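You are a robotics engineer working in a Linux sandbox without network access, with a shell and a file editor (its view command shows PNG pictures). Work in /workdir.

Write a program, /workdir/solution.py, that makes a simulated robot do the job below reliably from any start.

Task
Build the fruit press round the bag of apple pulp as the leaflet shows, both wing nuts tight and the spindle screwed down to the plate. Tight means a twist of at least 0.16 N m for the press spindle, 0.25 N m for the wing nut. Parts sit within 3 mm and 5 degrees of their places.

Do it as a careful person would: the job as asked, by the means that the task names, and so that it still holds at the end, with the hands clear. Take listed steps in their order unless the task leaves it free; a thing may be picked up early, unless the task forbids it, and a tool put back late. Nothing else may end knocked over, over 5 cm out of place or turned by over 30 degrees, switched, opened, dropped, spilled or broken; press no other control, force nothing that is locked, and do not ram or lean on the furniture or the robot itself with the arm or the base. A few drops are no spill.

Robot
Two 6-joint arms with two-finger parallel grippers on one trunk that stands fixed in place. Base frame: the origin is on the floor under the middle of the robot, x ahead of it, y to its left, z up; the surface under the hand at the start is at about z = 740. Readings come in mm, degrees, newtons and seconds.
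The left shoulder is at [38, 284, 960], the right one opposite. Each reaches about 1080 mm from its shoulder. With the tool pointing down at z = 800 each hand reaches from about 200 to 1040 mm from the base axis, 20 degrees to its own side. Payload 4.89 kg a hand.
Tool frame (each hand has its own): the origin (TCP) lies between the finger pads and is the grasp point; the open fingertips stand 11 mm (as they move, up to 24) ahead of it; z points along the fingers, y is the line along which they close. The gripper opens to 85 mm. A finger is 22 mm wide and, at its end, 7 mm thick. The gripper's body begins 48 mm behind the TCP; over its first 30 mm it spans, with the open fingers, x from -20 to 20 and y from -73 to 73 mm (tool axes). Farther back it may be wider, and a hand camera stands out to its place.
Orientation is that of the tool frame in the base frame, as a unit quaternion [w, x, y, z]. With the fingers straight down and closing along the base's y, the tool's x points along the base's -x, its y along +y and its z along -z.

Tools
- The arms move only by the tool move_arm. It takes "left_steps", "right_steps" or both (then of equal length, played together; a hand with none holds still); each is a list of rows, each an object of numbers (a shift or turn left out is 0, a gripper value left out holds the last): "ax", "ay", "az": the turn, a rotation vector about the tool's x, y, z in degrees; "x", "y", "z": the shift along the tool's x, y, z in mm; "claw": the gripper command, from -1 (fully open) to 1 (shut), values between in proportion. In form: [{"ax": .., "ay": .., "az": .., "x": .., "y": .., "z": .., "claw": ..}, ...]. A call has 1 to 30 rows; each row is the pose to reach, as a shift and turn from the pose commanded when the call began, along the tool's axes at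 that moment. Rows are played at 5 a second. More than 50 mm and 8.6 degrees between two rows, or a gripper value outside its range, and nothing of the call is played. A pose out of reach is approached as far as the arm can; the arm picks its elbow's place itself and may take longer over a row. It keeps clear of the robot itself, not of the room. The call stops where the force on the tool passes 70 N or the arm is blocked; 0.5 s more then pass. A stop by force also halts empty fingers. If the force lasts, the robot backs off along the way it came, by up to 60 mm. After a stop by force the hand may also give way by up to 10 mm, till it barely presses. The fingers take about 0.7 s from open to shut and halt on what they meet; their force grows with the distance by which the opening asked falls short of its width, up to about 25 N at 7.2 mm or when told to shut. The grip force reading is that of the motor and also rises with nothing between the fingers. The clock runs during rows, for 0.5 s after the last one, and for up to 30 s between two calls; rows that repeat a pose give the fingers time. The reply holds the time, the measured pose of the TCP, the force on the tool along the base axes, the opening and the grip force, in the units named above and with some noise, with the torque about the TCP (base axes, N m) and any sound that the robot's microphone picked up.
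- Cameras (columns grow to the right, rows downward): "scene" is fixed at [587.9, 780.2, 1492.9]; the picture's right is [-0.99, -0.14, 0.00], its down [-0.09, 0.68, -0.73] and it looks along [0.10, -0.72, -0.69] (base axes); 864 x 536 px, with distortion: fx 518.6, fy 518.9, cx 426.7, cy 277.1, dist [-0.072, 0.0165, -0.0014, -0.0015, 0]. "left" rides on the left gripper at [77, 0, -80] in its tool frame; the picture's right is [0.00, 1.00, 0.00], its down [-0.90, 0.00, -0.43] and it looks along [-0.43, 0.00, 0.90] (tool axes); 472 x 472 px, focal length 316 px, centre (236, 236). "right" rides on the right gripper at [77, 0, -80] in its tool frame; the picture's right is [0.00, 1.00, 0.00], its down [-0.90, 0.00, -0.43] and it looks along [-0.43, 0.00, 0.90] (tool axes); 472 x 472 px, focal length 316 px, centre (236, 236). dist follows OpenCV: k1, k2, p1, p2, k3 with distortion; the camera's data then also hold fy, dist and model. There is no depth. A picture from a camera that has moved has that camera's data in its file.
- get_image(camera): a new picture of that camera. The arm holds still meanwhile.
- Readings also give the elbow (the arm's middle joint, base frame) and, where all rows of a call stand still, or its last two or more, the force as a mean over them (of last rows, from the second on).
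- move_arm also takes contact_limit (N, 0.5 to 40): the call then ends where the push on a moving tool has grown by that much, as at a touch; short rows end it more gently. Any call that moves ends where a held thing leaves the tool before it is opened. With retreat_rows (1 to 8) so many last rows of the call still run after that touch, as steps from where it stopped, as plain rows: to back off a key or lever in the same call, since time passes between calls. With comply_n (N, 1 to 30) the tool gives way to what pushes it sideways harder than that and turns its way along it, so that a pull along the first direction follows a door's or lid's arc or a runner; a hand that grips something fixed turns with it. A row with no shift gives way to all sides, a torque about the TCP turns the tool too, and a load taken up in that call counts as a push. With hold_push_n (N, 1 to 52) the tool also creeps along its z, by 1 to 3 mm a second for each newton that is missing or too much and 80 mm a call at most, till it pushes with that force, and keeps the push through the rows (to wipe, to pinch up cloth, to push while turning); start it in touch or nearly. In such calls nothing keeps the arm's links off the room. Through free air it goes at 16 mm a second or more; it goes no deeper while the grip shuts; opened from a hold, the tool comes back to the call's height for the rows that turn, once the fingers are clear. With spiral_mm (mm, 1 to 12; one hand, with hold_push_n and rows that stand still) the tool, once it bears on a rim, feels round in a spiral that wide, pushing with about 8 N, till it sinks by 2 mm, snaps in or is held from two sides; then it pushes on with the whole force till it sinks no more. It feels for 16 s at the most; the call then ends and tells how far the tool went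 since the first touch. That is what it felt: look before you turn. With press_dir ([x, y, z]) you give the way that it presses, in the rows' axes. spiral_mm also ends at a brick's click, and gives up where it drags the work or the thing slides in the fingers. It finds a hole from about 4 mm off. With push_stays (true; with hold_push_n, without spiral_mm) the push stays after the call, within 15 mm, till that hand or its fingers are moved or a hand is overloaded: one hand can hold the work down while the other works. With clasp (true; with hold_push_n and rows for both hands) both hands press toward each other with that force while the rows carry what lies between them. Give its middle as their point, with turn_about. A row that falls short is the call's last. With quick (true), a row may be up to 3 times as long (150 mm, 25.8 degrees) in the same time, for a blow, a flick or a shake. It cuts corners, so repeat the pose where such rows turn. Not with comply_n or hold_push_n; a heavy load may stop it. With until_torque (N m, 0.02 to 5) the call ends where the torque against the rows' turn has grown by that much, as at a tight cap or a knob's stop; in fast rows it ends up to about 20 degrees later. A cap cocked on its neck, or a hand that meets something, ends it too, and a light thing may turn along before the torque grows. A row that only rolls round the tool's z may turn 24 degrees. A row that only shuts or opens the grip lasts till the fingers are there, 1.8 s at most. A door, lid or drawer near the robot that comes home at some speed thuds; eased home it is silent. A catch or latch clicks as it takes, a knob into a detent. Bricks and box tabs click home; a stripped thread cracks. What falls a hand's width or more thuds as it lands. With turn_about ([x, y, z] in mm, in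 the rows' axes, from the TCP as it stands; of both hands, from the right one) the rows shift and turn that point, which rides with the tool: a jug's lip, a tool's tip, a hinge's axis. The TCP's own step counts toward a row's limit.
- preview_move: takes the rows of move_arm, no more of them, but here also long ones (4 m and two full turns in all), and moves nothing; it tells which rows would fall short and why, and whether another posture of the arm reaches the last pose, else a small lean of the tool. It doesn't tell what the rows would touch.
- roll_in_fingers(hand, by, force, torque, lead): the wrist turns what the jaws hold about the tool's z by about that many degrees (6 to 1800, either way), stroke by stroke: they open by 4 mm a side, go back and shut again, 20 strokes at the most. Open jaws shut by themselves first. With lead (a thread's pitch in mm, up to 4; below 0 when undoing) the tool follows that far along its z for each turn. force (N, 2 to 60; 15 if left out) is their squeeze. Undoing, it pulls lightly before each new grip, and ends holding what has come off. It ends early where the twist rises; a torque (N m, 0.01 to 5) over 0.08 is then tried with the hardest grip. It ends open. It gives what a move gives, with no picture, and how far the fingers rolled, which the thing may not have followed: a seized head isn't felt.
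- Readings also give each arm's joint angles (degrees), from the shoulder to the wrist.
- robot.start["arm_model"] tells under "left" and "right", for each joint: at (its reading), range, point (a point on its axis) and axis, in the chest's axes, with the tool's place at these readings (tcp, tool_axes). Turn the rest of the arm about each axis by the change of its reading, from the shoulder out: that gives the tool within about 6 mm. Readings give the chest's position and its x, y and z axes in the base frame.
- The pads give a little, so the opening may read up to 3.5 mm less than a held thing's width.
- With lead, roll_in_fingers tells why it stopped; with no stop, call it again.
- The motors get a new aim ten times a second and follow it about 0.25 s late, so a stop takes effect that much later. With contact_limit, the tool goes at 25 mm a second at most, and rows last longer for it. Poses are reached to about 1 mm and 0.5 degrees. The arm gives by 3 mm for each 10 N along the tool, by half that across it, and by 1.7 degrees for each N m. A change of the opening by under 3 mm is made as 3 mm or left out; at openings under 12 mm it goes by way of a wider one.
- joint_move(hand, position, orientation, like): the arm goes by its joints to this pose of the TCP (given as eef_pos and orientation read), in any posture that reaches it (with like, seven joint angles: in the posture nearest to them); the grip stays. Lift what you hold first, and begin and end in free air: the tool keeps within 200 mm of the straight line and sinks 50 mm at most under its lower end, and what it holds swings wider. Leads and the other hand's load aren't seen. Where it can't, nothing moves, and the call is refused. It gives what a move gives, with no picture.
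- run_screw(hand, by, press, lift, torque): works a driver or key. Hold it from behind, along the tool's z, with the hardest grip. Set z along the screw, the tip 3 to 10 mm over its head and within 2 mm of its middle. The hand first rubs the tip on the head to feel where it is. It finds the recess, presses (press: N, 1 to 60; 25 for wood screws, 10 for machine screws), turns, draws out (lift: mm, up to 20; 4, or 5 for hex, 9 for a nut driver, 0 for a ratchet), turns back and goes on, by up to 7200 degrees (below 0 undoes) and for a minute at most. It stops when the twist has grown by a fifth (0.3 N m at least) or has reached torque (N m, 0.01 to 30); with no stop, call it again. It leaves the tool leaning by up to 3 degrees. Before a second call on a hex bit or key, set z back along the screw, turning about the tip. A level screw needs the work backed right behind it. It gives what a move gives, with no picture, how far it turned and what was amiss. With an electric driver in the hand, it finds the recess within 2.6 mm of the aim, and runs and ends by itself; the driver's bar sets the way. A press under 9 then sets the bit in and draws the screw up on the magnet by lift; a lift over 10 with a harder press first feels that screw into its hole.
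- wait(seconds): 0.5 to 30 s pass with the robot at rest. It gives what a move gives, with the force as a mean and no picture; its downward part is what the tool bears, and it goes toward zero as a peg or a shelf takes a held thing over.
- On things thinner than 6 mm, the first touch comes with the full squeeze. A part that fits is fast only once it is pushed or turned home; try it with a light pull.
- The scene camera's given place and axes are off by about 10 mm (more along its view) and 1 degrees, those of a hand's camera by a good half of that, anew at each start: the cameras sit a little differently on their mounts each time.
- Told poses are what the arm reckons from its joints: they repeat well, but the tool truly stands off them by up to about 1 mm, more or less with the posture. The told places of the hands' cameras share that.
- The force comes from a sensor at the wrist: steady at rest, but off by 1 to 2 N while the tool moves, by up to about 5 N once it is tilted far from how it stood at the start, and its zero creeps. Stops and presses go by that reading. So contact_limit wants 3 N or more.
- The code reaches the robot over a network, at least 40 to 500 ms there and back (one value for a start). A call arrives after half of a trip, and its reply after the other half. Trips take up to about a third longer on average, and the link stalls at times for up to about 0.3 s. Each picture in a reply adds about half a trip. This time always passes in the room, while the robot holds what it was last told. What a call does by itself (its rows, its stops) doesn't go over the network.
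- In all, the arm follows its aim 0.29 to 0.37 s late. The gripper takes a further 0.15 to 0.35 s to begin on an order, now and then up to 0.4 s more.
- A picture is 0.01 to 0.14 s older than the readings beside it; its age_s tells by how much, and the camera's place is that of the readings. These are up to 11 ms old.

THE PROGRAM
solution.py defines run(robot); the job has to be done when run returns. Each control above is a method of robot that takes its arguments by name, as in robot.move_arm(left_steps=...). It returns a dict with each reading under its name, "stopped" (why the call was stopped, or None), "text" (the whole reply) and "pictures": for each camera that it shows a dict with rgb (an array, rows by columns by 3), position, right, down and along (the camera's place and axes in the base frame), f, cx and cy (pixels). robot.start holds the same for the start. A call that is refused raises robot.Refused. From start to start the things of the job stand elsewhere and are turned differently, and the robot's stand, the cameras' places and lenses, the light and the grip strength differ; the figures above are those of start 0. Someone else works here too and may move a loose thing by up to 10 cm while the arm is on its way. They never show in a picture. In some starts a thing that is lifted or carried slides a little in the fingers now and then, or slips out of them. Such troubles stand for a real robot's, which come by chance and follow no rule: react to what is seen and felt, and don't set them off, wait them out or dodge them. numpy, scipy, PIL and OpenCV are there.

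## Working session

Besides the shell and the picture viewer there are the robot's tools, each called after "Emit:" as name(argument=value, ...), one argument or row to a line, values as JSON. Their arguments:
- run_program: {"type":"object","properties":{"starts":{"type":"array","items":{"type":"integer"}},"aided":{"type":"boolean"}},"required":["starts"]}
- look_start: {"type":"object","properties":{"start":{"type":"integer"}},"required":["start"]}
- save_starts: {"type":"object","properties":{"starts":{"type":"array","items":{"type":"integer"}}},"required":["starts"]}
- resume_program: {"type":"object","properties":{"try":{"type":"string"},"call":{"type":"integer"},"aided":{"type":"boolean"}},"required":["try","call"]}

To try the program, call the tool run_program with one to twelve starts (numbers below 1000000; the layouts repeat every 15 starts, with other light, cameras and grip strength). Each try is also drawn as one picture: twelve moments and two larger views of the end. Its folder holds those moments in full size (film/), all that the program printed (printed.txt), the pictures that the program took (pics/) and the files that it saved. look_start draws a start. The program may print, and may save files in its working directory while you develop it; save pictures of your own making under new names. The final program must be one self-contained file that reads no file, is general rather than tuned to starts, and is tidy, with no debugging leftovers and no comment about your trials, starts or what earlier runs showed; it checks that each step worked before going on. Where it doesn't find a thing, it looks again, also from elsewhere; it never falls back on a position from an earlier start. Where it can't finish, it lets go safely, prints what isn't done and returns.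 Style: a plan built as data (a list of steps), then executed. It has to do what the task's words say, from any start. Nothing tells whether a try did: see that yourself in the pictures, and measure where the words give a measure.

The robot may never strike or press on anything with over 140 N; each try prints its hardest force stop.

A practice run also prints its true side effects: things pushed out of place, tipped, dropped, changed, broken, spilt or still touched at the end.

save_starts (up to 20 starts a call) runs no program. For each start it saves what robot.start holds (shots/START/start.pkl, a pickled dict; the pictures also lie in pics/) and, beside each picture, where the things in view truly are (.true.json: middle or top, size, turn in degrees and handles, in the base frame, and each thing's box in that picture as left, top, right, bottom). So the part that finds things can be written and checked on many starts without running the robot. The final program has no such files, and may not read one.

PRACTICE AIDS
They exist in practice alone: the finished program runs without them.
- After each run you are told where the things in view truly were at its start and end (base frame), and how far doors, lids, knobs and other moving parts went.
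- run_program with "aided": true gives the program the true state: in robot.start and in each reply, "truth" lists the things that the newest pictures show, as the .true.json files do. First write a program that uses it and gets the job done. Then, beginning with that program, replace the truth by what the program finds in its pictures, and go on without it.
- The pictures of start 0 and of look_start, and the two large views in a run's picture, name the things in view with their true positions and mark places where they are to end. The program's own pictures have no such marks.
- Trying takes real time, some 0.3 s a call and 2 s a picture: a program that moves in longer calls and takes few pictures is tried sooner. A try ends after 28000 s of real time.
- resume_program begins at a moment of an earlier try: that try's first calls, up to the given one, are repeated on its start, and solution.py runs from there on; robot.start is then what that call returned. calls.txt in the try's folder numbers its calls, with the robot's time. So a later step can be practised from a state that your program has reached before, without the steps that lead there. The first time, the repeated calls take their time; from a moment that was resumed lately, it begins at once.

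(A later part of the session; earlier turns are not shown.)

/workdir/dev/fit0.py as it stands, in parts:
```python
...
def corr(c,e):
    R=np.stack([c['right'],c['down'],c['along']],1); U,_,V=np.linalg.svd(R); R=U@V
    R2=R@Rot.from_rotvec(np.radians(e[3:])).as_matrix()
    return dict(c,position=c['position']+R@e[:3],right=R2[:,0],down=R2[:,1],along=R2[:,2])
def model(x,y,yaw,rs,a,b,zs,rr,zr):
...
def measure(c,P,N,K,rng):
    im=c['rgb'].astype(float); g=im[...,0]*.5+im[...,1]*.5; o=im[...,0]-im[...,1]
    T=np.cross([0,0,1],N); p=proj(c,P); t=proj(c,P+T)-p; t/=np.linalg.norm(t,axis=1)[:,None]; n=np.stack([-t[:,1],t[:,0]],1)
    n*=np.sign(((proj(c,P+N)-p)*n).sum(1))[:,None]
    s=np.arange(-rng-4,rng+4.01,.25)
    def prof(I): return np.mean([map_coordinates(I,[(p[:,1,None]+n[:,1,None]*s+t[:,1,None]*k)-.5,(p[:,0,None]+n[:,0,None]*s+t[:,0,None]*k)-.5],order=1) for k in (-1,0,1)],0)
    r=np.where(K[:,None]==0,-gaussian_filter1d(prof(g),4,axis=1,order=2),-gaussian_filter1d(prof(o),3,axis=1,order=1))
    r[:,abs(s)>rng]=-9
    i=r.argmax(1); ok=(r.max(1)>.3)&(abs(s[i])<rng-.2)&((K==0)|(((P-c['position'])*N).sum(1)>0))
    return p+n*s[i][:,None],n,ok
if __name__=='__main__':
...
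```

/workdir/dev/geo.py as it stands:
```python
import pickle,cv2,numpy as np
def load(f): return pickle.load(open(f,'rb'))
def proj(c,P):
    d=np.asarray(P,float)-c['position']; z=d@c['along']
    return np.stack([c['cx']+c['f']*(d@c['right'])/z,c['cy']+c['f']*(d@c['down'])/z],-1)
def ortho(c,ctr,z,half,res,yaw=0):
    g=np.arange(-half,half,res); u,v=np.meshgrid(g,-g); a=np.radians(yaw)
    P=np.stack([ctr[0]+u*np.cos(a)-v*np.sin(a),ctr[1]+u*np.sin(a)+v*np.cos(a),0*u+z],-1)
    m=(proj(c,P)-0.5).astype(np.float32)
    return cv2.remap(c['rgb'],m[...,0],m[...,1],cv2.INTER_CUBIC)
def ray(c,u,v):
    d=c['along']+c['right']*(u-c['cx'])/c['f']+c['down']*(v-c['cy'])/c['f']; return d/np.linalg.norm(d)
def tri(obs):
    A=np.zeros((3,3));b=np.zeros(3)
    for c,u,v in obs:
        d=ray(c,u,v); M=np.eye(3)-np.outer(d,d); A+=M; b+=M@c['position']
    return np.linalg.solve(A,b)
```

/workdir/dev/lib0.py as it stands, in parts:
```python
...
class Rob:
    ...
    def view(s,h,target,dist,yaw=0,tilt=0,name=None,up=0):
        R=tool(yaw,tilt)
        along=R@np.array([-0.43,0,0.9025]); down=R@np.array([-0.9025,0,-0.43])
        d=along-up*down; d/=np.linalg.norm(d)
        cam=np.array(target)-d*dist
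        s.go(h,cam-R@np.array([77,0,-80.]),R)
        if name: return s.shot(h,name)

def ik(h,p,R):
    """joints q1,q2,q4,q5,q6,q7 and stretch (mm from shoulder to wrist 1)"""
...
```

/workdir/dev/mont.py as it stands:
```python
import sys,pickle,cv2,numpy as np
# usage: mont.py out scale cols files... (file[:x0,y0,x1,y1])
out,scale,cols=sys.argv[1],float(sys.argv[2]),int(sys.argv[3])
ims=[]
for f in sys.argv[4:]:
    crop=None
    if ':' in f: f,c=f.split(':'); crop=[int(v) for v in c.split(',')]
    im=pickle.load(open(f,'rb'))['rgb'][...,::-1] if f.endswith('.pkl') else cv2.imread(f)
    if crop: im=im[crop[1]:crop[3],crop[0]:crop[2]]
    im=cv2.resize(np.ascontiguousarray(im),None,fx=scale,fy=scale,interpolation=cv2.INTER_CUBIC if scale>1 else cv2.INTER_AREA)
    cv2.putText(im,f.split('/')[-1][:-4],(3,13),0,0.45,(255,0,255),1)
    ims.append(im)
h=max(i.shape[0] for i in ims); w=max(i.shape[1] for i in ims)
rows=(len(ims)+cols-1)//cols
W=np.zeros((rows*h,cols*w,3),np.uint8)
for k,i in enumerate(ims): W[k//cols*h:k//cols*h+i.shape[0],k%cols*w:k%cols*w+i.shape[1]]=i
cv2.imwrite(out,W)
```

View /tmp/a.png

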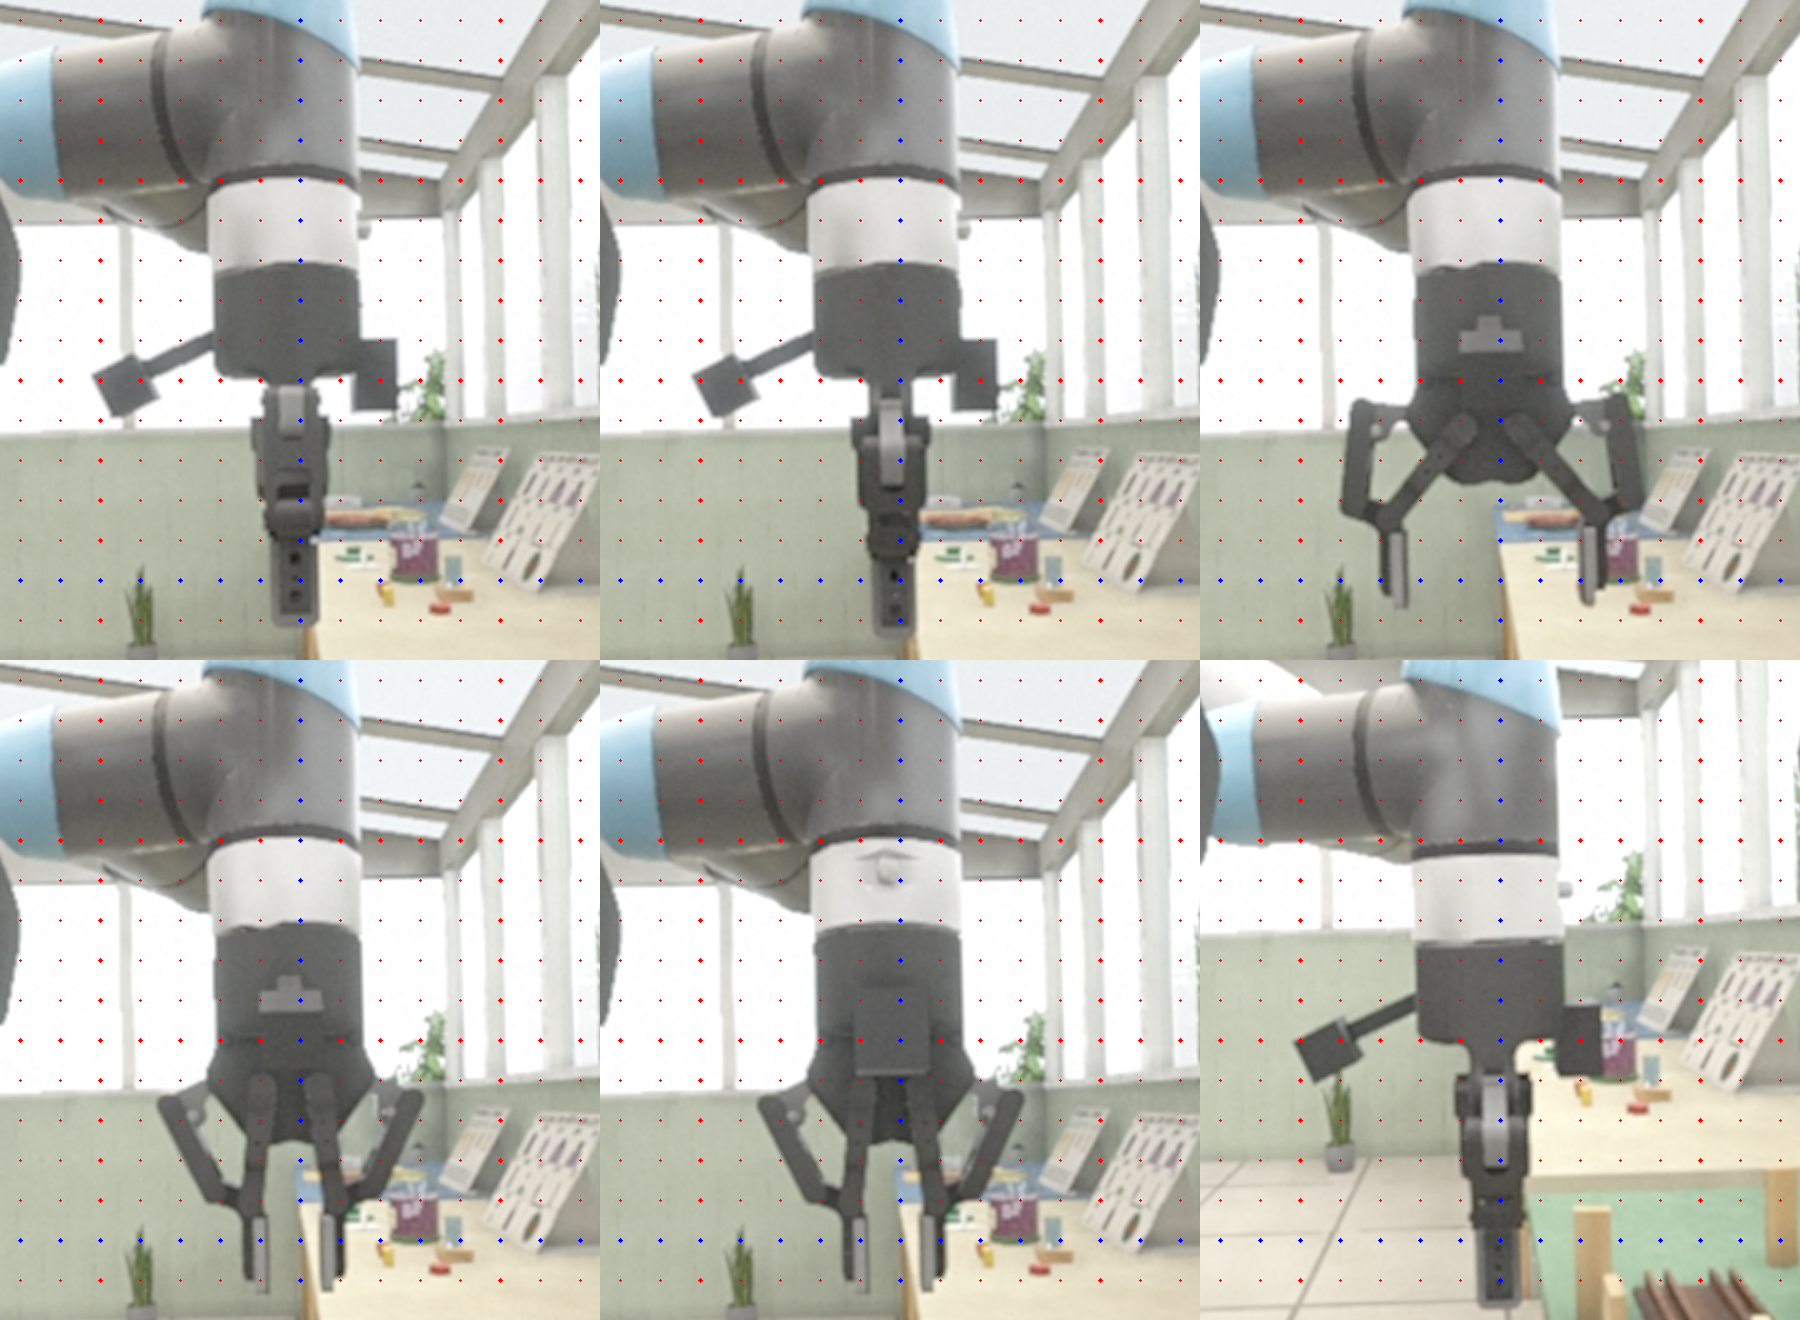

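```bash
cd /workdir
python3 - <<'E'
import sys; sys.path.insert(0,'/workdir/dev')
from geo import *
o=[]
for f in ('/workdir/runs/004_start0/hoop0.pkl','/workdir/runs/004_start0/sp0.pkl'):
    im=load(f)['rgb'][265:430]
    im=np.hstack([im[:,:135],im[:,320:455]])
    im=(255*(im/255)**.6).astype(np.uint8)
    o.append(cv2.resize(im,None,fx=5,fy=5,interpolation=cv2.INTER_CUBIC)[...,::-1])
cv2.imwrite('/tmp/a.png',o[0])
E
```

```text
(no output)
```

View /tmp/a.png

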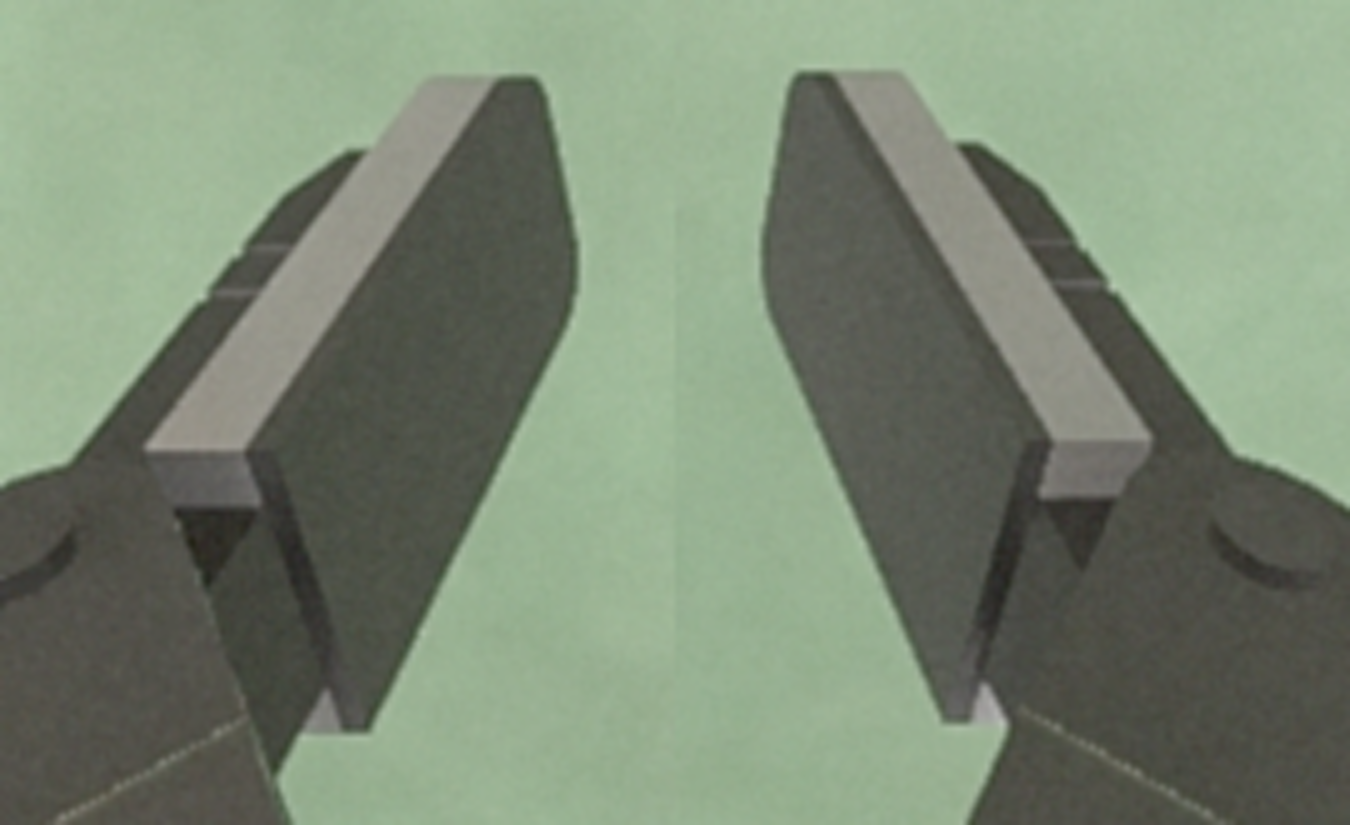

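```bash
cd /workdir; cat > dev/fing.py <<'E'
import sys; sys.path.insert(0,'/workdir/dev')
from geo import *
from scipy.spatial.transform import Rotation as Rot
from scipy.optimize import least_squares
from scipy.ndimage import map_coordinates,gaussian_filter1d
MR=np.array([[0,-.9025,-.4306],[1,0,0],[0,-.4306,.9025]]); MR/=np.linalg.norm(MR,axis=0); MP=np.array([77,0,-80.])
def cam(e):
    R=MR@Rot.from_rotvec(np.radians(e[3:])).as_matrix()
    return dict(position=MP+MR@e[:3],right=R[:,0],down=R[:,1],along=R[:,2],f=316.3,cx=236,cy=236)
def pads(sh):
    yo,w,zt,zb,t1,t2,zn=sh
    P=[];T=[];N=[];S=[]
    def line(a,b,n,out,k):
        a=np.array(a,float);b=np.array(b,float)
        for u in np.linspace(0,1,n): P.append(a+(b-a)*u);T.append((b-a)/np.linalg.norm(b-a));N.append(out);S.append(k)
    for s in (-1,1):
        line([-w,s*yo,zb+2],[-w,s*yo,4],24,[0,-s,0],0)      # far edge: brighter outside
        line([-5,s*yo,zt],[7,s*yo,zt],8,[0,0,1],1)
        line([w,s*(yo+1.5),zn],[w,s*(yo+5),zn],4,[0,0,1],2)
        line([w,s*(yo+t1),zb+2],[w,s*(yo+t1),6],20,[0,s,0],3)
        line([w,s*(yo+t2),zb+2],[w,s*(yo+t2),-8],12,[0,-s,0],4)
        line([-w,s*(yo+.4),zb],[-w,s*(yo+1.2),zb],2,[0,0,-1],5)
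    return np.array(P),np.array(T),np.array(N,float),np.array(S)
def meas(g,c,P,T,N,rng):
    p=proj(c,P); t=proj(c,P+T*.1)-p; t/=np.linalg.norm(t,axis=1)[:,None]; n=np.stack([-t[:,1],t[:,0]],1)
    n*=np.sign(((proj(c,P+N*.1)-p)*n).sum(1))[:,None]
    s=np.arange(-rng-3,rng+3.01,.25)
    pr=np.mean([map_coordinates(g,[(p[:,1,None]+n[:,1,None]*s+t[:,1,None]*k)-.5,(p[:,0,None]+n[:,0,None]*s+t[:,0,None]*k)-.5],order=1) for k in (-1,0,1)],0)
    r=gaussian_filter1d(pr,3,axis=1,order=1); q=r.copy(); q[:,abs(s)>rng]=-9
    i=q.argmax(1); k=np.arange(len(i)); a,b,c_=r[k,i-1],r[k,i],r[k,i+1]
    off=np.clip(.5*(a-c_)/np.minimum(a-2*b+c_,-1e-6),-1,1)*.25
    return p+n*(s[i]+off)[:,None],n,(b>.5)&(abs(s[i])<rng-.1)
SH=np.array([42.6,11,11,-26.5,1.2,6.3,10.5])
def coarse(g,sh):
    P,T,N,S=pads(sh); gs=cv2.GaussianBlur(np.minimum(g,110),(0,0),1.2); best=None
    for dz in range(-12,13,2):
      for rz in (-1.2,0,1.2):
        c=cam(np.array([0,0,dz,0,0,rz])); p=proj(c,P); t=proj(c,P+T*.1)-p; t/=np.linalg.norm(t,axis=1)[:,None]; n=np.stack([-t[:,1],t[:,0]],1); n*=np.sign(((proj(c,P+N*.1)-p)*n).sum(1))[:,None]
        d=np.arange(-36,37,1); sc=0
        for a,b in zip(np.round(p+2*n).astype(int),np.round(p-2*n).astype(int)):
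            sc=sc+gs[a[1]-36:a[1]+37,a[0]-36:a[0]+37]-gs[b[1]-36:b[1]+37,b[0]-36:b[0]+37]
        j=np.unravel_index(sc.argmax(),sc.shape)
        if best is None or sc[j]>best[0]: best=(sc[j],np.array([-d[j[1]]*.32,-d[j[0]]*.32,dz,0,0,rz]))
    return best[1]
def fit(g,sh,e=None):
    if e is None: e=coarse(g,sh)
    P,T,N,S=pads(sh)
    for rng in (5,3,2,2):
        q,n,ok=meas(g,cam(e),P,T,N,rng)
        f=lambda e:np.r_[((proj(cam(e),P)-q)*n).sum(1)[ok],e/[30,30,30,3,3,3]]
        e=least_squares(f,e,loss='cauchy',f_scale=.3 if rng<4 else 1).x
    return e,(q,n,ok),f(e)[:-6]
if __name__=='__main__':
    import glob
    np.set_printoptions(precision=2,suppress=True,linewidth=150)
    G=[]
    for h in ('left','right'):
        G.append(np.median([load(f)['rgb'].mean(2) for f in glob.glob(f'/workdir/runs/007_start0/cal_{h}*.pkl')],0))
    for s in range(15):
        d=load(f'/workdir/shots/{s}/start.pkl')
        for h in ('left','right'): G.append(d['pictures'][h]['rgb'].mean(2))
    sh=SH.copy(); E=[None]*len(G)
    for it in range(3):
        F=[fit(g,sh,e) for g,e in zip(G,E)]; E=[f[0] for f in F]
        def res(x):
            P=pads(np.r_[SH[:2],x[:5]])[0]
            return np.concatenate([((proj(cam(e),P)-q)*n).sum(1)[ok] for e,(q,n,ok) in zip(x[5:].reshape(-1,6),[f[1] for f in F])]+[(x[5:].reshape(-1,6)/[30,30,30,3,3,3]).ravel(),[(x[0]-11)*100]])
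        x=least_squares(res,np.r_[sh[2:],np.ravel(E)],loss='cauchy',f_scale=.3,max_nfev=15).x
        sh=np.r_[SH[:2],x[:5]]; E=list(x[5:].reshape(-1,6)); print(sh)
    for e,f in zip(E,F): print(e,f[1][2].sum(),np.median(abs(f[2])).round(2))
    print(np.mean(E[2:],0),np.std(E[2:],0))
E
time python3 dev/fing.py
```

```text
Traceback (most recent call last):
  File "/workdir/dev/fing.py", line 64, in <module>
    F=[fit(g,sh,e) for g,e in zip(G,E)]; E=[f[0] for f in F]
       ~~~^^^^^^^^
  File "/workdir/dev/fing.py", line 46, in fit
    if e is None: e=coarse(g,sh)
                    ~~~~~~^^^^^^
  File "/workdir/dev/fing.py", line 41, in coarse
    sc=sc+gs[a[1]-36:a[1]+37,a[0]-36:a[0]+37]-gs[b[1]-36:b[1]+37,b[0]-36:b[0]+37]
       ~~^~~~~~~~~~~~~~~~~~~~~~~~~~~~~~~~~~~~
ValueError: operands could not be broadcast together with shapes (73,73) (69,73) 

real	0m0.871s
user	0m0.730s
sys	0m0.177s
```

```bash
cd /workdir; sed -i 's/gs=cv2.GaussianBlur(np.minimum(g,110),(0,0),1.2)/gs=np.pad(cv2.GaussianBlur(np.minimum(g,110),(0,0),1.2),((0,60),(0,60)),mode="edge")/' dev/fing.py; time python3 dev/fing.py
```

```text
Traceback (most recent call last):
  File "/workdir/dev/fing.py", line 64, in <module>
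    F=[fit(g,sh,e) for g,e in zip(G,E)]; E=[f[0] for f in F]
       ~~~^^^^^^^^
  File "/workdir/dev/fing.py", line 46, in fit
    if e is None: e=coarse(g,sh)
                    ~~~~~~^^^^^^
  File "/workdir/dev/fing.py", line 41, in coarse
    sc=sc+gs[a[1]-36:a[1]+37,a[0]-36:a[0]+37]-gs[b[1]-36:b[1]+37,b[0]-36:b[0]+37]
       ~~~~~~~~~~~~~~~~~~~~~~~~~~~~~~~~~~~~~~^~~~~~~~~~~~~~~~~~~~~~~~~~~~~~~~~~~~
ValueError: operands could not be broadcast together with shapes (73,73) (73,0) 

real	0m0.565s
user	0m0.683s
sys	0m0.072s
```

```bash
cd /workdir; sed -i 's/((0,60),(0,60)),mode="edge")/60,mode="edge")/; s/zip(np.round(p+2\*n).astype(int),np.round(p-2\*n).astype(int))/zip(np.round(p+2*n+60).astype(int),np.round(p-2*n+60).astype(int))/' dev/fing.py; time python3 dev/fing.py
```

```text
[ 42.6   11.    11.   -26.24   1.37   6.52  10.5 ]
[ 42.6   11.    11.   -26.24   1.37   6.52   9.97]
[ 42.6   11.    11.   -26.24   1.37   6.52   9.75]
[ 3.09  6.18 -3.27 -0.28  0.29  0.22] 132 0.04
[ 4.67  3.5  -0.46 -0.26  0.32  0.32] 135 0.1
[ 2.88  6.09 -3.2  -0.33  0.37  0.15] 135 0.05
[ 4.74  3.27 -0.32 -0.4   0.3   0.37] 128 0.1
[ 0.39  4.06 -6.33  0.16  0.19  0.41] 127 0.11
[-5.23 -1.7   5.42  0.44 -0.17 -0.39] 132 0.15
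[ 1.98  1.91  2.05 -0.36 -0.33  0.23] 131 0.12
[ -2.93  -1.2  -13.46   0.07   1.09   0.07] 132 0.05
[-4.15 -0.22  3.46 -0.15 -0.38  0.2 ] 129 0.14
[ 3.92  3.56 -5.14  0.39 -0.01 -0.45] 132 0.08
[ 1.17  0.85 -2.93 -0.07  0.27  0.11] 132 0.12
[  0.94   5.97 -10.15   0.44   0.39   0.16] 127 0.06
[-0.28  0.64  4.99 -0.78  0.01 -0.34] 131 0.07
[ 0.36 -1.27  5.03 -0.08  0.3  -0.34] 133 0.05
[-0.24 -4.43 -6.89 -0.11  0.62 -0.29] 131 0.05
[ 2.99  0.15  1.89 -0.09 -0.3  -0.4 ] 133 0.09
[ -2.62  -0.23 -12.55   0.24   0.4    0.61] 132 0.07
[ 1.15  1.77  8.43 -0.71 -0.16 -0.15] 132 0.09
[-0.74  4.51 -9.8  -0.23  0.35 -0.06] 131 0.08
[ 5.91 -0.62  5.13  0.25  0.18 -0.04] 131 0.11
[ 4.64  2.44  9.84  0.29 -0.15 -0.06] 127 0.14
[ 3.17 -2.58  3.07  0.34 -0.08 -0.46] 133 0.08
[ 2.06 -2.34  4.64 -0.44  0.02  0.63] 131 0.06
[-3.18 -1.98 -7.86  0.31  0.54 -0.68] 133 0.16
[ 1.95 -1.44 -1.31  0.59  0.01  0.03] 132 0.05
[ 3.67  5.78  1.93  0.38 -0.28 -0.24] 135 0.15
[ 6.77  3.61  0.64 -0.15 -0.18  0.01] 131 0.12
[-5.52  0.68  0.59  0.83 -0.09  0.38] 132 0.13
[-7.12  1.61  2.51 -0.01 -0.31 -0.33] 134 0.05
[ 1.43  4.09 -3.47 -0.26  0.11 -0.34] 130 0.13
[ -0.12   3.55 -13.36  -0.98  -0.18  -0.23] 134 0.06
[ 0.02 -3.21  4.88 -0.08 -0.42  0.12] 131 0.05
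[ 0.6   1.11 -1.07 -0.02  0.07 -0.04] [3.37 2.85 6.45 0.41 0.34 0.33]
real	0m19.637s
user	0m26.948s
sys	0m0.200s
```

```bash
cd /workdir; sed -i 's/    return p+n\*s\[i\]\[:,None\],n,ok/    k=np.arange(len(i)); a,b,c_=r[k,i-1],r[k,i],r[k,i+1]; off=np.clip(.5*(a-c_)\/np.minimum(a-2*b+c_,-1e-6),-1,1)*.25\n    return p+n*(s[i]+off)[:,None],n,ok/' dev/fit0.py; python3 - <<'E'
import sys; sys.path.insert(0,'/workdir/dev')
from fit0 import *
import glob
np.set_printoptions(precision=2,suppress=True,linewidth=150)
fs=sorted(glob.glob('/workdir/runs/007_start0/cal_*.pkl'))+sorted(glob.glob('/workdir/runs/004_start0/pan*.pkl')); C=[load(f) for f in fs]; H=[int('right' in f) for f in fs]
E0=np.array([3.09,6.18,-3.27,-0.28,0.29,0.22,4.67,3.5,-0.46,-0.26,0.32,0.32])
for free in (0,1):
  x=np.r_[783.4,-7.7,-178,53.7,16.8,6.6,804,86.4,801,E0]
  for it in range(4):
    M=[measure(corr(c,x[9+6*h:15+6*h]),*model(*x[:9]),2.5) for c,h in zip(C,H)]
    def res(x,per=False):
        P,N,K=model(*x[:9]); r=[(((proj(corr(c,x[9+6*h:15+6*h]),P)-q)*n).sum(1))[ok] for c,h,(q,n,ok) in zip(C,H,M)]
        if per: return r
        return np.concatenate(r+[(x[9:]-E0)/np.tile([20,20,20,2,2,2],2)*(1 if free else 1e4)])
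    x=least_squares(res,x,loss='soft_l1',f_scale=.3).x
  print(x,[round(float(np.median(abs(r))),2) for r in res(x,1)])
  for f,c,h,(q,n,ok) in zip(fs,C,H,M):
    def r1(d):
        P,N,K=model(x[0]+d[0],x[1]+d[1],x[2]+d[3],*x[3:9]); P=P+[0,0,d[2]]
        return ((proj(corr(c,x[9+6*h:15+6*h]),P)-q)*n).sum(1)[ok]
    s=least_squares(r1,np.zeros(4),loss='soft_l1',f_scale=.3); print(f[-10:],s.x,np.median(abs(s.fun)).round(2))
E
```

```text
[ 783.4    -7.69 -177.91   53.03   16.59    6.53  805.15   85.29  801.45    3.09    6.18   -3.27   -0.28    0.29    0.22    4.67    3.5    -0.46
   -0.26    0.32    0.32] [0.59, 0.32, 0.52, 0.31, 0.18, 0.37, 0.18, 0.34, 0.54, 0.38, 0.1, 0.24, 0.23]
_left0.pkl [ 0.44  0.59 -0.28 -0.05] 0.1
_left1.pkl [ 0.08  0.39 -0.04 -0.  ] 0.09
_left2.pkl [ 0.57 -0.01  0.35 -0.07] 0.11
_left3.pkl [ 0.33 -0.28 -0.08 -0.05] 0.13
_left4.pkl [ 0.19  0.09 -0.25 -0.01] 0.09
right0.pkl [-0.4   0.22  0.02  0.08] 0.09
right1.pkl [-0.19 -0.04  0.32  0.04] 0.11
right2.pkl [-0.57 -0.55  0.44  0.02] 0.09
right3.pkl [-0.5  -0.43  0.15  0.05] 0.1
right4.pkl [-0.19 -0.43  0.43  0.03] 0.08
0/pan0.pkl [0.03 0.16 0.2  0.  ] 0.08
0/pan1.pkl [ 0.3  -0.16 -0.32 -0.02] 0.08
0/pan2.pkl [-0.27 -0.1  -0.22 -0.04] 0.1
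[ 783.48   -7.65 -177.25   53.44   16.72    6.58  804.88   86.06  800.93    2.73    7.23   -5.25   -0.07    0.49   -0.39    1.21    4.2    -1.94
   -0.18    1.09   -0.11] [0.3, 0.16, 0.34, 0.23, 0.37, 0.44, 0.31, 0.22, 0.25, 0.32, 0.1, 0.24, 0.34]
_left0.pkl [ 0.28  0.24 -0.03 -0.07] 0.11
_left1.pkl [ 0.18  0.09  0.06 -0.01] 0.09
_left2.pkl [ 0.45  0.07  0.19 -0.06] 0.14
_left3.pkl [ 0.24 -0.14  0.12 -0.04] 0.15
_left4.pkl [ 0.41  0.15  0.   -0.02] 0.08
right0.pkl [-0.58  0.08 -0.32 -0.01] 0.11
right1.pkl [-0.37 -0.18 -0.06 -0.  ] 0.11
right2.pkl [-0.26 -0.26  0.06  0.1 ] 0.1
right3.pkl [-0.18 -0.13  0.03  0.11] 0.15
right4.pkl [-0.29 -0.33  0.14 -0.07] 0.13
0/pan0.pkl [ 0.06  0.02 -0.11  0.01] 0.08
0/pan1.pkl [ 0.24  0.12 -0.14 -0.04] 0.08
0/pan2.pkl [-0.4   0.   -0.23 -0.04] 0.12
```

```bash
cd /workdir
cat > dev/meas.py <<'E'
from fit0 import *
E0={'left':np.array([3.09,6.18,-3.27,-0.28,0.29,0.22]),'right':np.array([4.67,3.5,-0.46,-0.26,0.32,0.32])}
def L(n,h,run='004_start0'): return corr(load(f'/workdir/runs/{run}/{n}.pkl'),E0[h])
def plane(c,O,U,V,ur,vr,res,step=10):
    u,v=np.meshgrid(np.arange(*ur,res),np.arange(vr[1],vr[0],-res))
    P=np.array(O,float)+u[...,None]*np.array(U)+v[...,None]*np.array(V); m=(proj(c,P)-.5).astype(np.float32)
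    im=np.ascontiguousarray(cv2.remap(c['rgb'],m[...,0],m[...,1],cv2.INTER_CUBIC)[...,::-1])
    for a in range(-200,200,step):
        for z in range(-200,200,step): cv2.circle(im,(int((a-ur[0])/res),int((vr[1]-z)/res)),1 if a and z else 2,(0,0,255) if a and z else (255,0,0),-1)
    return im
def sheet(ims,cols):
    h=max(i.shape[0] for i in ims); w=max(i.shape[1] for i in ims); W=np.zeros(((len(ims)+cols-1)//cols*h,cols*w,3),np.uint8)
    for k,i in enumerate(ims): W[k//cols*h:k//cols*h+i.shape[0],k%cols*w:k%cols*w+i.shape[1]]=i
    cv2.imwrite('/tmp/a.png',W)
def u(a): return np.array([np.cos(np.radians(a)),np.sin(np.radians(a)),0])
E
cd dev; python3 - <<'E'
from meas import *
Z=[0,0,1]
sheet([plane(L('hoop0','left'),[879,360,756],u(0),u(90),(-75,75),(-75,75),.25),
plane(L('beam0','right'),[673,-303,756],u(106),u(196),(-25,125),(-30,30),.25),
plane(L('beam1','right'),[673,-303,740]+12*u(196),u(106),Z,(-25,125),(-10,60),.25),
plane(L('sp1','right'),[921,-323,790],u(75),Z,(-55,55),(-60,70),.22),
plane(L('nut0','right'),[920,-219,752],u(-73),u(17),(-30,30),(-30,30),.1),
plane(L('plate0','right'),[1007,-170,740],u(90),Z,(-55,55),(-30,70),.2),
plane(L('bag1','right'),[807,-190,740],u(96),Z,(-65,65),(-30,110),.25),
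plane(L('bag0','right'),[807,-190,811],u(96),u(6),(-65,65),(-65,65),.25),
plane(L('pan2','left'),[783.4,-7.7,880]+102*u(-178),u(-178),Z,(-30,30),(-10,60),.12),
],3)
E
```

```text
(no output)
```

View /tmp/a.png

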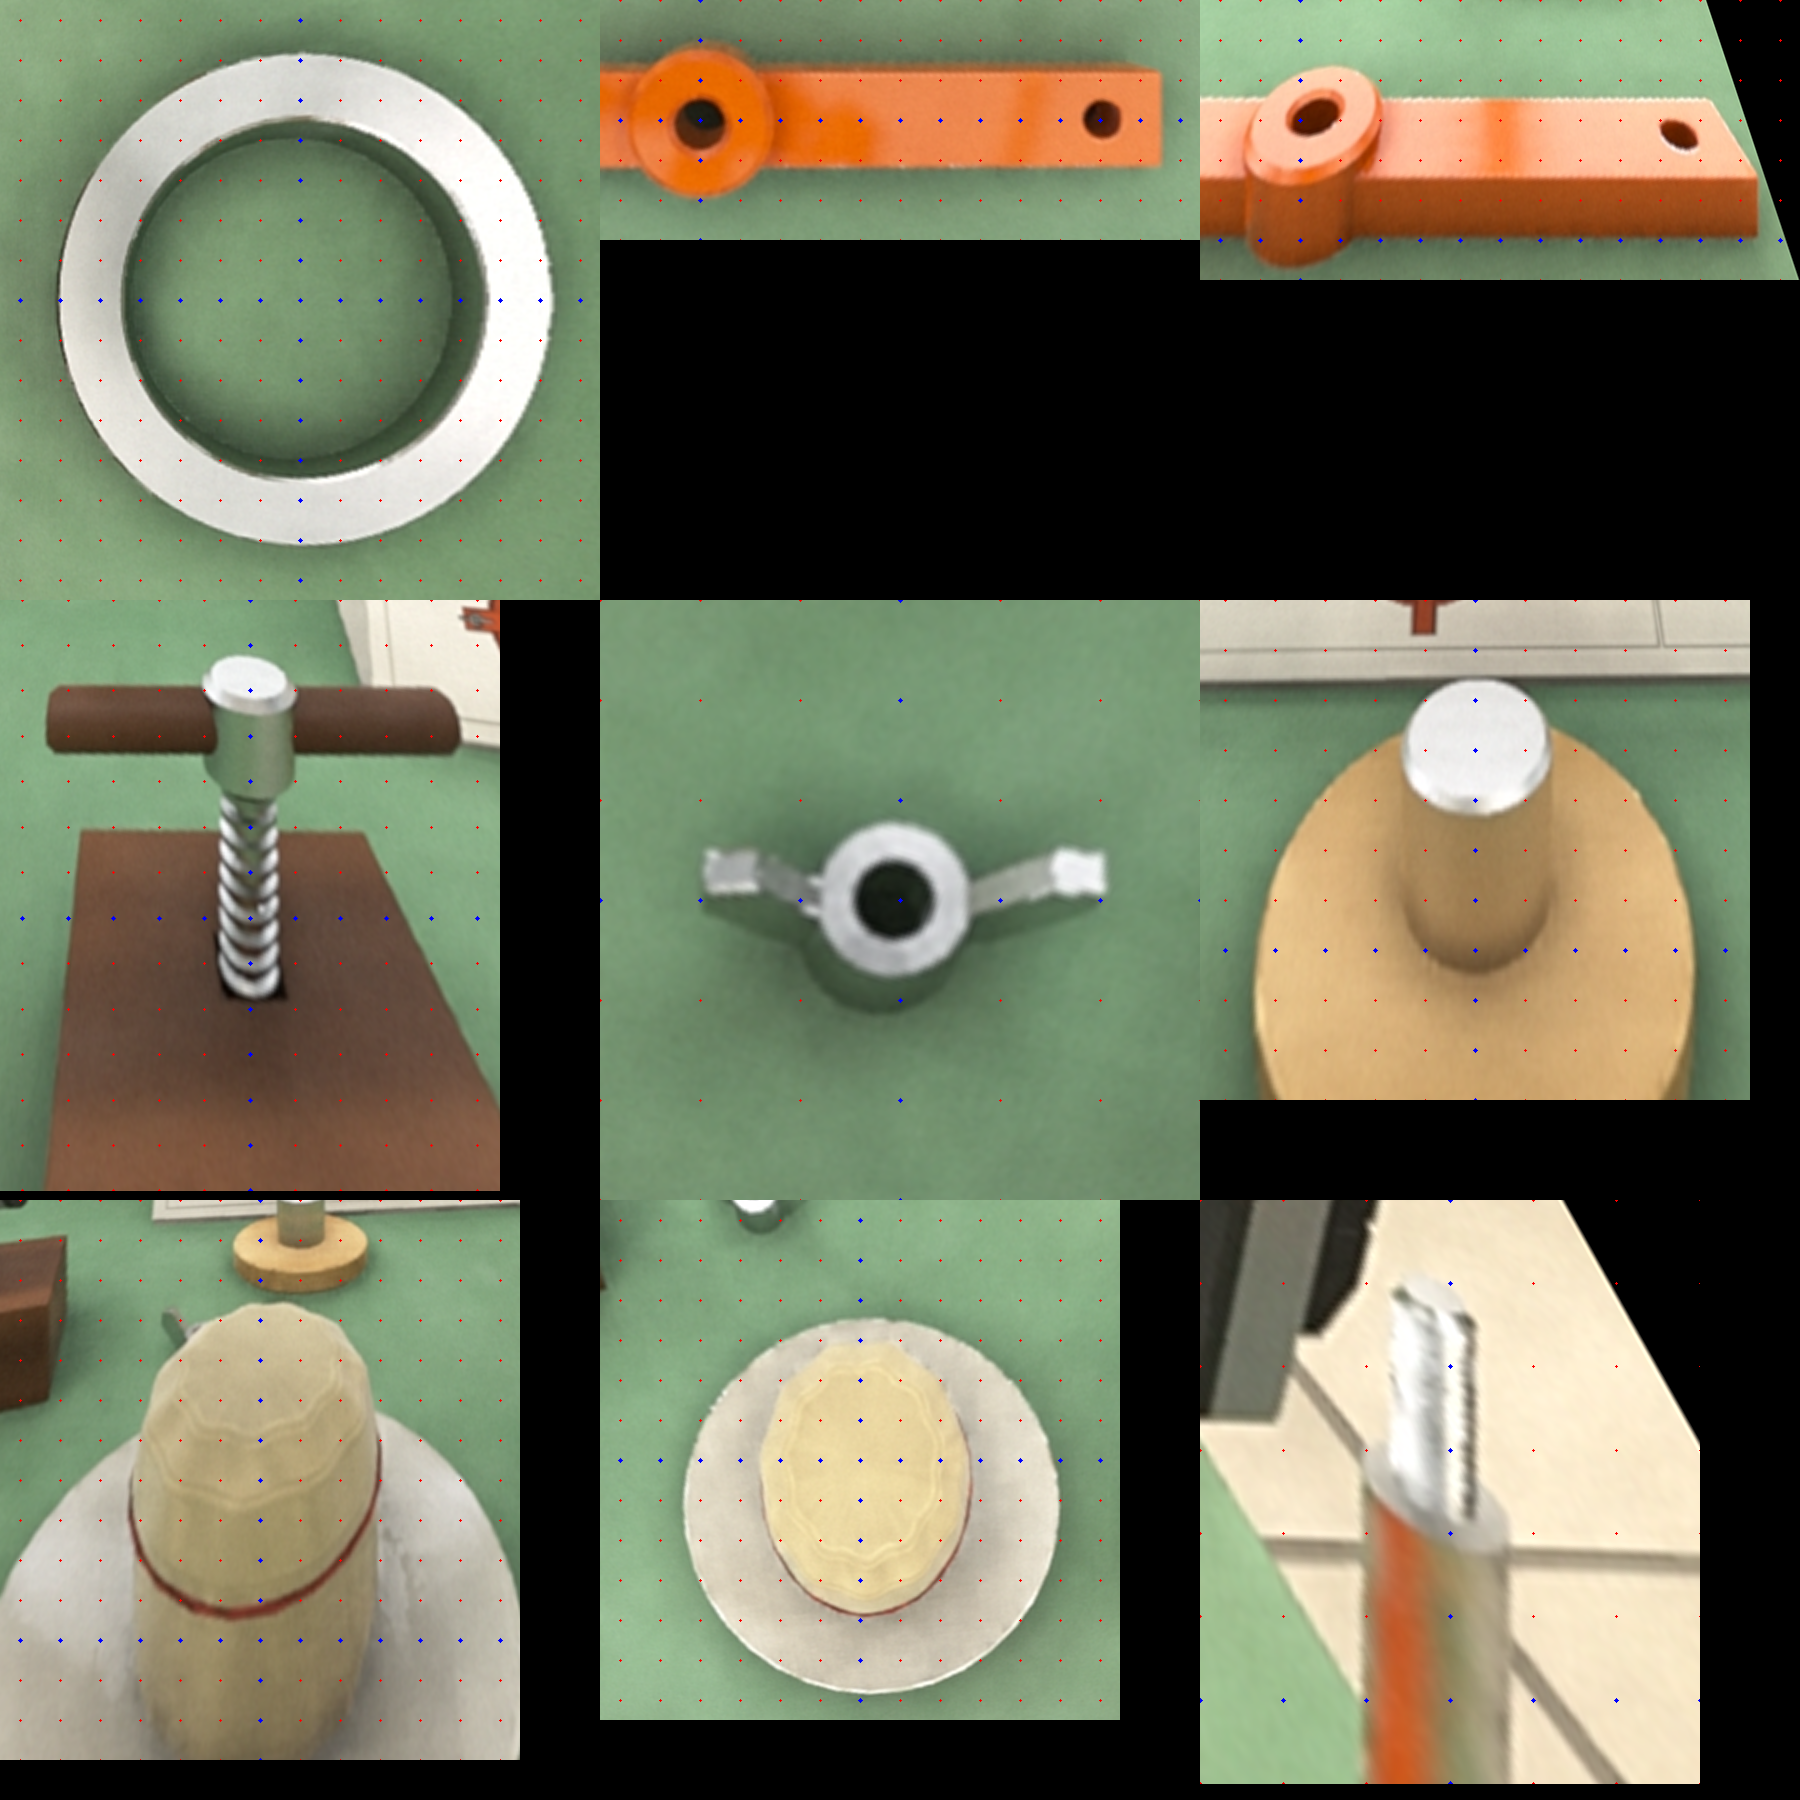

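```bash
cd /workdir
cat > dev/p1_base.py <<'E'
"""Builds the fruit press: pan, bag, eight staves, hoop, plate, beam, two wing nuts, spindle.

Units are mm, degrees, N and N m; poses are 4 x 4 matrices in the robot's base frame.
"""
import itertools
from dataclasses import dataclass, field

import cv2
import numpy as np
from scipy import ndimage
from scipy.optimize import least_squares
from scipy.spatial import cKDTree
from scipy.spatial.transform import Rotation

TABLE = 740.0
HANDS = ("left", "right")
X, Y, Z = np.eye(3)


class Trouble(Exception):
    """A step did not go as planned."""


# ---------------------------------------------------------------- geometry

def turn(vector):
    """The pose that turns by a rotation vector in degrees."""
    pose = np.eye(4)
    angle = float(np.linalg.norm(vector))
    if angle > 1e-9:
        pose[:3, :3] = cv2.Rodrigues(np.radians(np.asarray(vector, float)))[0]
    return pose


def shift(x=0.0, y=0.0, z=0.0):
    pose = np.eye(4)
    pose[:3, 3] = x, y, z
    return pose


def stand(x, y, z, yaw=0.0):
    """An upright pose."""
    return shift(x, y, z) @ turn(Z * yaw)


def inverse(pose):
    back = np.eye(4)
    back[:3, :3] = pose[:3, :3].T
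    back[:3, 3] = -pose[:3, :3].T @ pose[:3, 3]
    return back


def carry(pose, points):
    return np.asarray(points, float) @ pose[:3, :3].T + pose[:3, 3]


def rotvec(pose):
    return np.degrees(Rotation.from_matrix(pose[:3, :3]).as_rotvec())


def heading(degrees):
    angle = np.radians(degrees)
    return np.stack([np.cos(angle), np.sin(angle), 0 * angle], -1)


def yaw_of(pose):
    return float(np.degrees(np.arctan2(pose[1, 0], pose[0, 0])))


def lean_of(pose):
    return float(np.degrees(np.arccos(np.clip(pose[2, 2], -1, 1))))


def wrap(angle, period=360.0):
    return (angle + period / 2) % period - period / 2


def norm(vectors):
    return np.linalg.norm(vectors, axis=-1)


def unit(vectors):
    return vectors / np.maximum(norm(vectors), 1e-9)[..., None]


def gap(a, b):
    """Distance and angle between two poses."""
    cosine = (np.trace(a[:3, :3].T @ b[:3, :3]) - 1) / 2
    return float(norm(a[:3, 3] - b[:3, 3])), float(np.degrees(np.arccos(np.clip(cosine, -1, 1))))


def between(a, b, step, angle_step=7.0):
    """Poses on the straight way from a to b, without a."""
    distance, angle = gap(a, b)
    count = max(1, int(np.ceil(max(distance / step, angle / angle_step))))
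    swing = rotvec(inverse(a) @ b)
    return [shift(*(b[:3, 3] - a[:3, 3]) * k / count) @ a @ turn(swing * k / count) for k in range(1, count + 1)]


def pointing(yaw=0.0, tilt=0.0, roll=0.0):
    """The tool pointing down, its camera behind the heading `yaw`; `tilt` swings the fingers ahead."""
    return turn(Z * yaw) @ turn(-Y * tilt) @ turn(X * roll) @ np.diag([-1.0, 1.0, -1.0, 1.0])


# ---------------------------------------------------------------- kinematics

ARM_FOOT = np.array([60.0, 420.0, 960.0])
UPPER_ARM, FOREARM, WRIST_SIDE, WRIST_AHEAD, TOOL_LENGTH = 425.0, 392.0, 134.0, 100.0, 242.0
MAX_STRETCH = 809.0
MAX_ROLL = 168.0
MIRROR = {"left": np.eye(4), "right": np.diag([1.0, -1.0, 1.0, 1.0])}


def solve_arm(hand, pose):
    """Joint angles for a tool pose, and the stretch from shoulder to wrist that it takes."""
    pose = MIRROR[hand] @ pose @ MIRROR[hand]
    (xx, _, zx, px), (xy, _, zy, py), (xz, _, zz, pz) = pose[:3].tolist()
    wx, wy, wz = px - TOOL_LENGTH * zx - ARM_FOOT[0], py - TOOL_LENGTH * zy - ARM_FOOT[1], pz - TOOL_LENGTH * zz - ARM_FOOT[2]
    swing = np.arctan2(wy, wx) + np.arcsin(min(1.0, WRIST_SIDE / np.hypot(wx, wy)))
    c, s = np.cos(swing), np.sin(swing)
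    z_out, z_side, x_out, x_side = zx * c + zy * s, zy * c - zx * s, xx * c + xy * s, xy * c - xx * s
    pitch = np.arctan2(-z_out, -zz)
    a_out, a_up = np.cos(pitch), -np.sin(pitch)
    out, up = wx * c + wy * s - WRIST_AHEAD * a_out, wz - WRIST_AHEAD * a_up
    stretch = np.hypot(out, up)
    elbow = np.arccos(max(-1.0, min(1.0, (stretch ** 2 - UPPER_ARM ** 2 - FOREARM ** 2) / (2 * UPPER_ARM * FOREARM))))
    shoulder = np.arctan2(out, up) - np.arctan2(FOREARM * np.sin(elbow), UPPER_ARM + FOREARM * np.cos(elbow))
    across = -a_up * z_side * x_out + (a_up * z_out - a_out * zz) * x_side + a_out * z_side * xz
    roll = np.arctan2(-across, -(x_out * a_out + xz * a_up))
    return np.degrees([-swing, shoulder, elbow, shoulder + elbow - pitch, np.arccos(max(-1.0, min(1.0, -z_side))), roll]), stretch


def joints_for(hand, pose):
    """Joint angles for a tool pose, or None where it is out of reach."""
    joints, stretch = solve_arm(hand, pose)
    fine = 260 < stretch <= MAX_STRETCH and abs(joints[5]) <= MAX_ROLL and 25 < joints[4] < 155 and joints[3] < 260
    return joints if fine else None


def arm_shape(hand, joints):
    """The tool pose for these joint angles, and the arm's corners from the shoulder to the wrist."""
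    swing, shoulder, elbow, wrist, side, roll = np.radians(joints)
    out, left = np.array([np.cos(swing), -np.sin(swing), 0]), np.array([np.sin(swing), np.cos(swing), 0])
    bend = ARM_FOOT + UPPER_ARM * (np.sin(shoulder) * out + np.cos(shoulder) * Z) - 7 * left
    first = bend + FOREARM * (np.sin(shoulder + elbow) * out + np.cos(shoulder + elbow) * Z)
    second = first - (WRIST_SIDE - 7) * left
    pitch = shoulder + elbow - wrist
    ahead, down = np.cos(pitch) * out - np.sin(pitch) * Z, -np.sin(pitch) * out - np.cos(pitch) * Z
    third = second + WRIST_AHEAD * ahead
    z = np.sin(side) * down - np.cos(side) * left
    x = -np.cos(roll) * ahead - np.sin(roll) * (-np.sin(side) * left - np.cos(side) * down) * -1
    pose = np.eye(4)
    pose[:3] = np.stack([x, np.cross(z, x), z, third + TOOL_LENGTH * z], 1)
    return MIRROR[hand] @ pose @ MIRROR[hand], carry(MIRROR[hand], [bend, first, second, third])
E
cd dev; python3 - <<'E'
exec(open('p1_base.py').read())
import lib0
rng=np.random.default_rng(0)
for h in HANDS:
  for i in range(3):
    T=shift(700+rng.normal()*50,rng.normal()*100,900)@pointing(rng.uniform(-170,170),rng.uniform(-40,40),rng.uniform(-20,20))
    q,L=solve_arm(h,T); q0,L0=lib0.ik(h,T[:3,3],T[:3,:3]); print(np.round(q-q0,3),L-L0,gap(arm_shape(h,q)[0],T))
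E
```

```text
[ 0.  0.  0. -0.  0.  0.] 0.0 (1.6203841016677545e-13, 0.0)
[ 0. -0.  0.  0.  0.  0.] -1.1368683772161603e-13 (5.684341886080802e-14, 0.0)
[ 0.  0. -0.  0.  0.  0.] 1.1368683772161603e-13 (2.641953855669329e-13, 0.0)
[ 0.  0.  0.  0.  0. -0.] 0.0 (2.404323753877496e-13, 0.0)
[ 0. -0.  0.  0.  0.  0.] -1.1368683772161603e-13 (2.3437142008433856e-13, 1.2074182697257333e-06)
[0. 0. 0. 0. 0. 0.] 0.0 (5.684341886080802e-14, 1.2074182697257333e-06)
```

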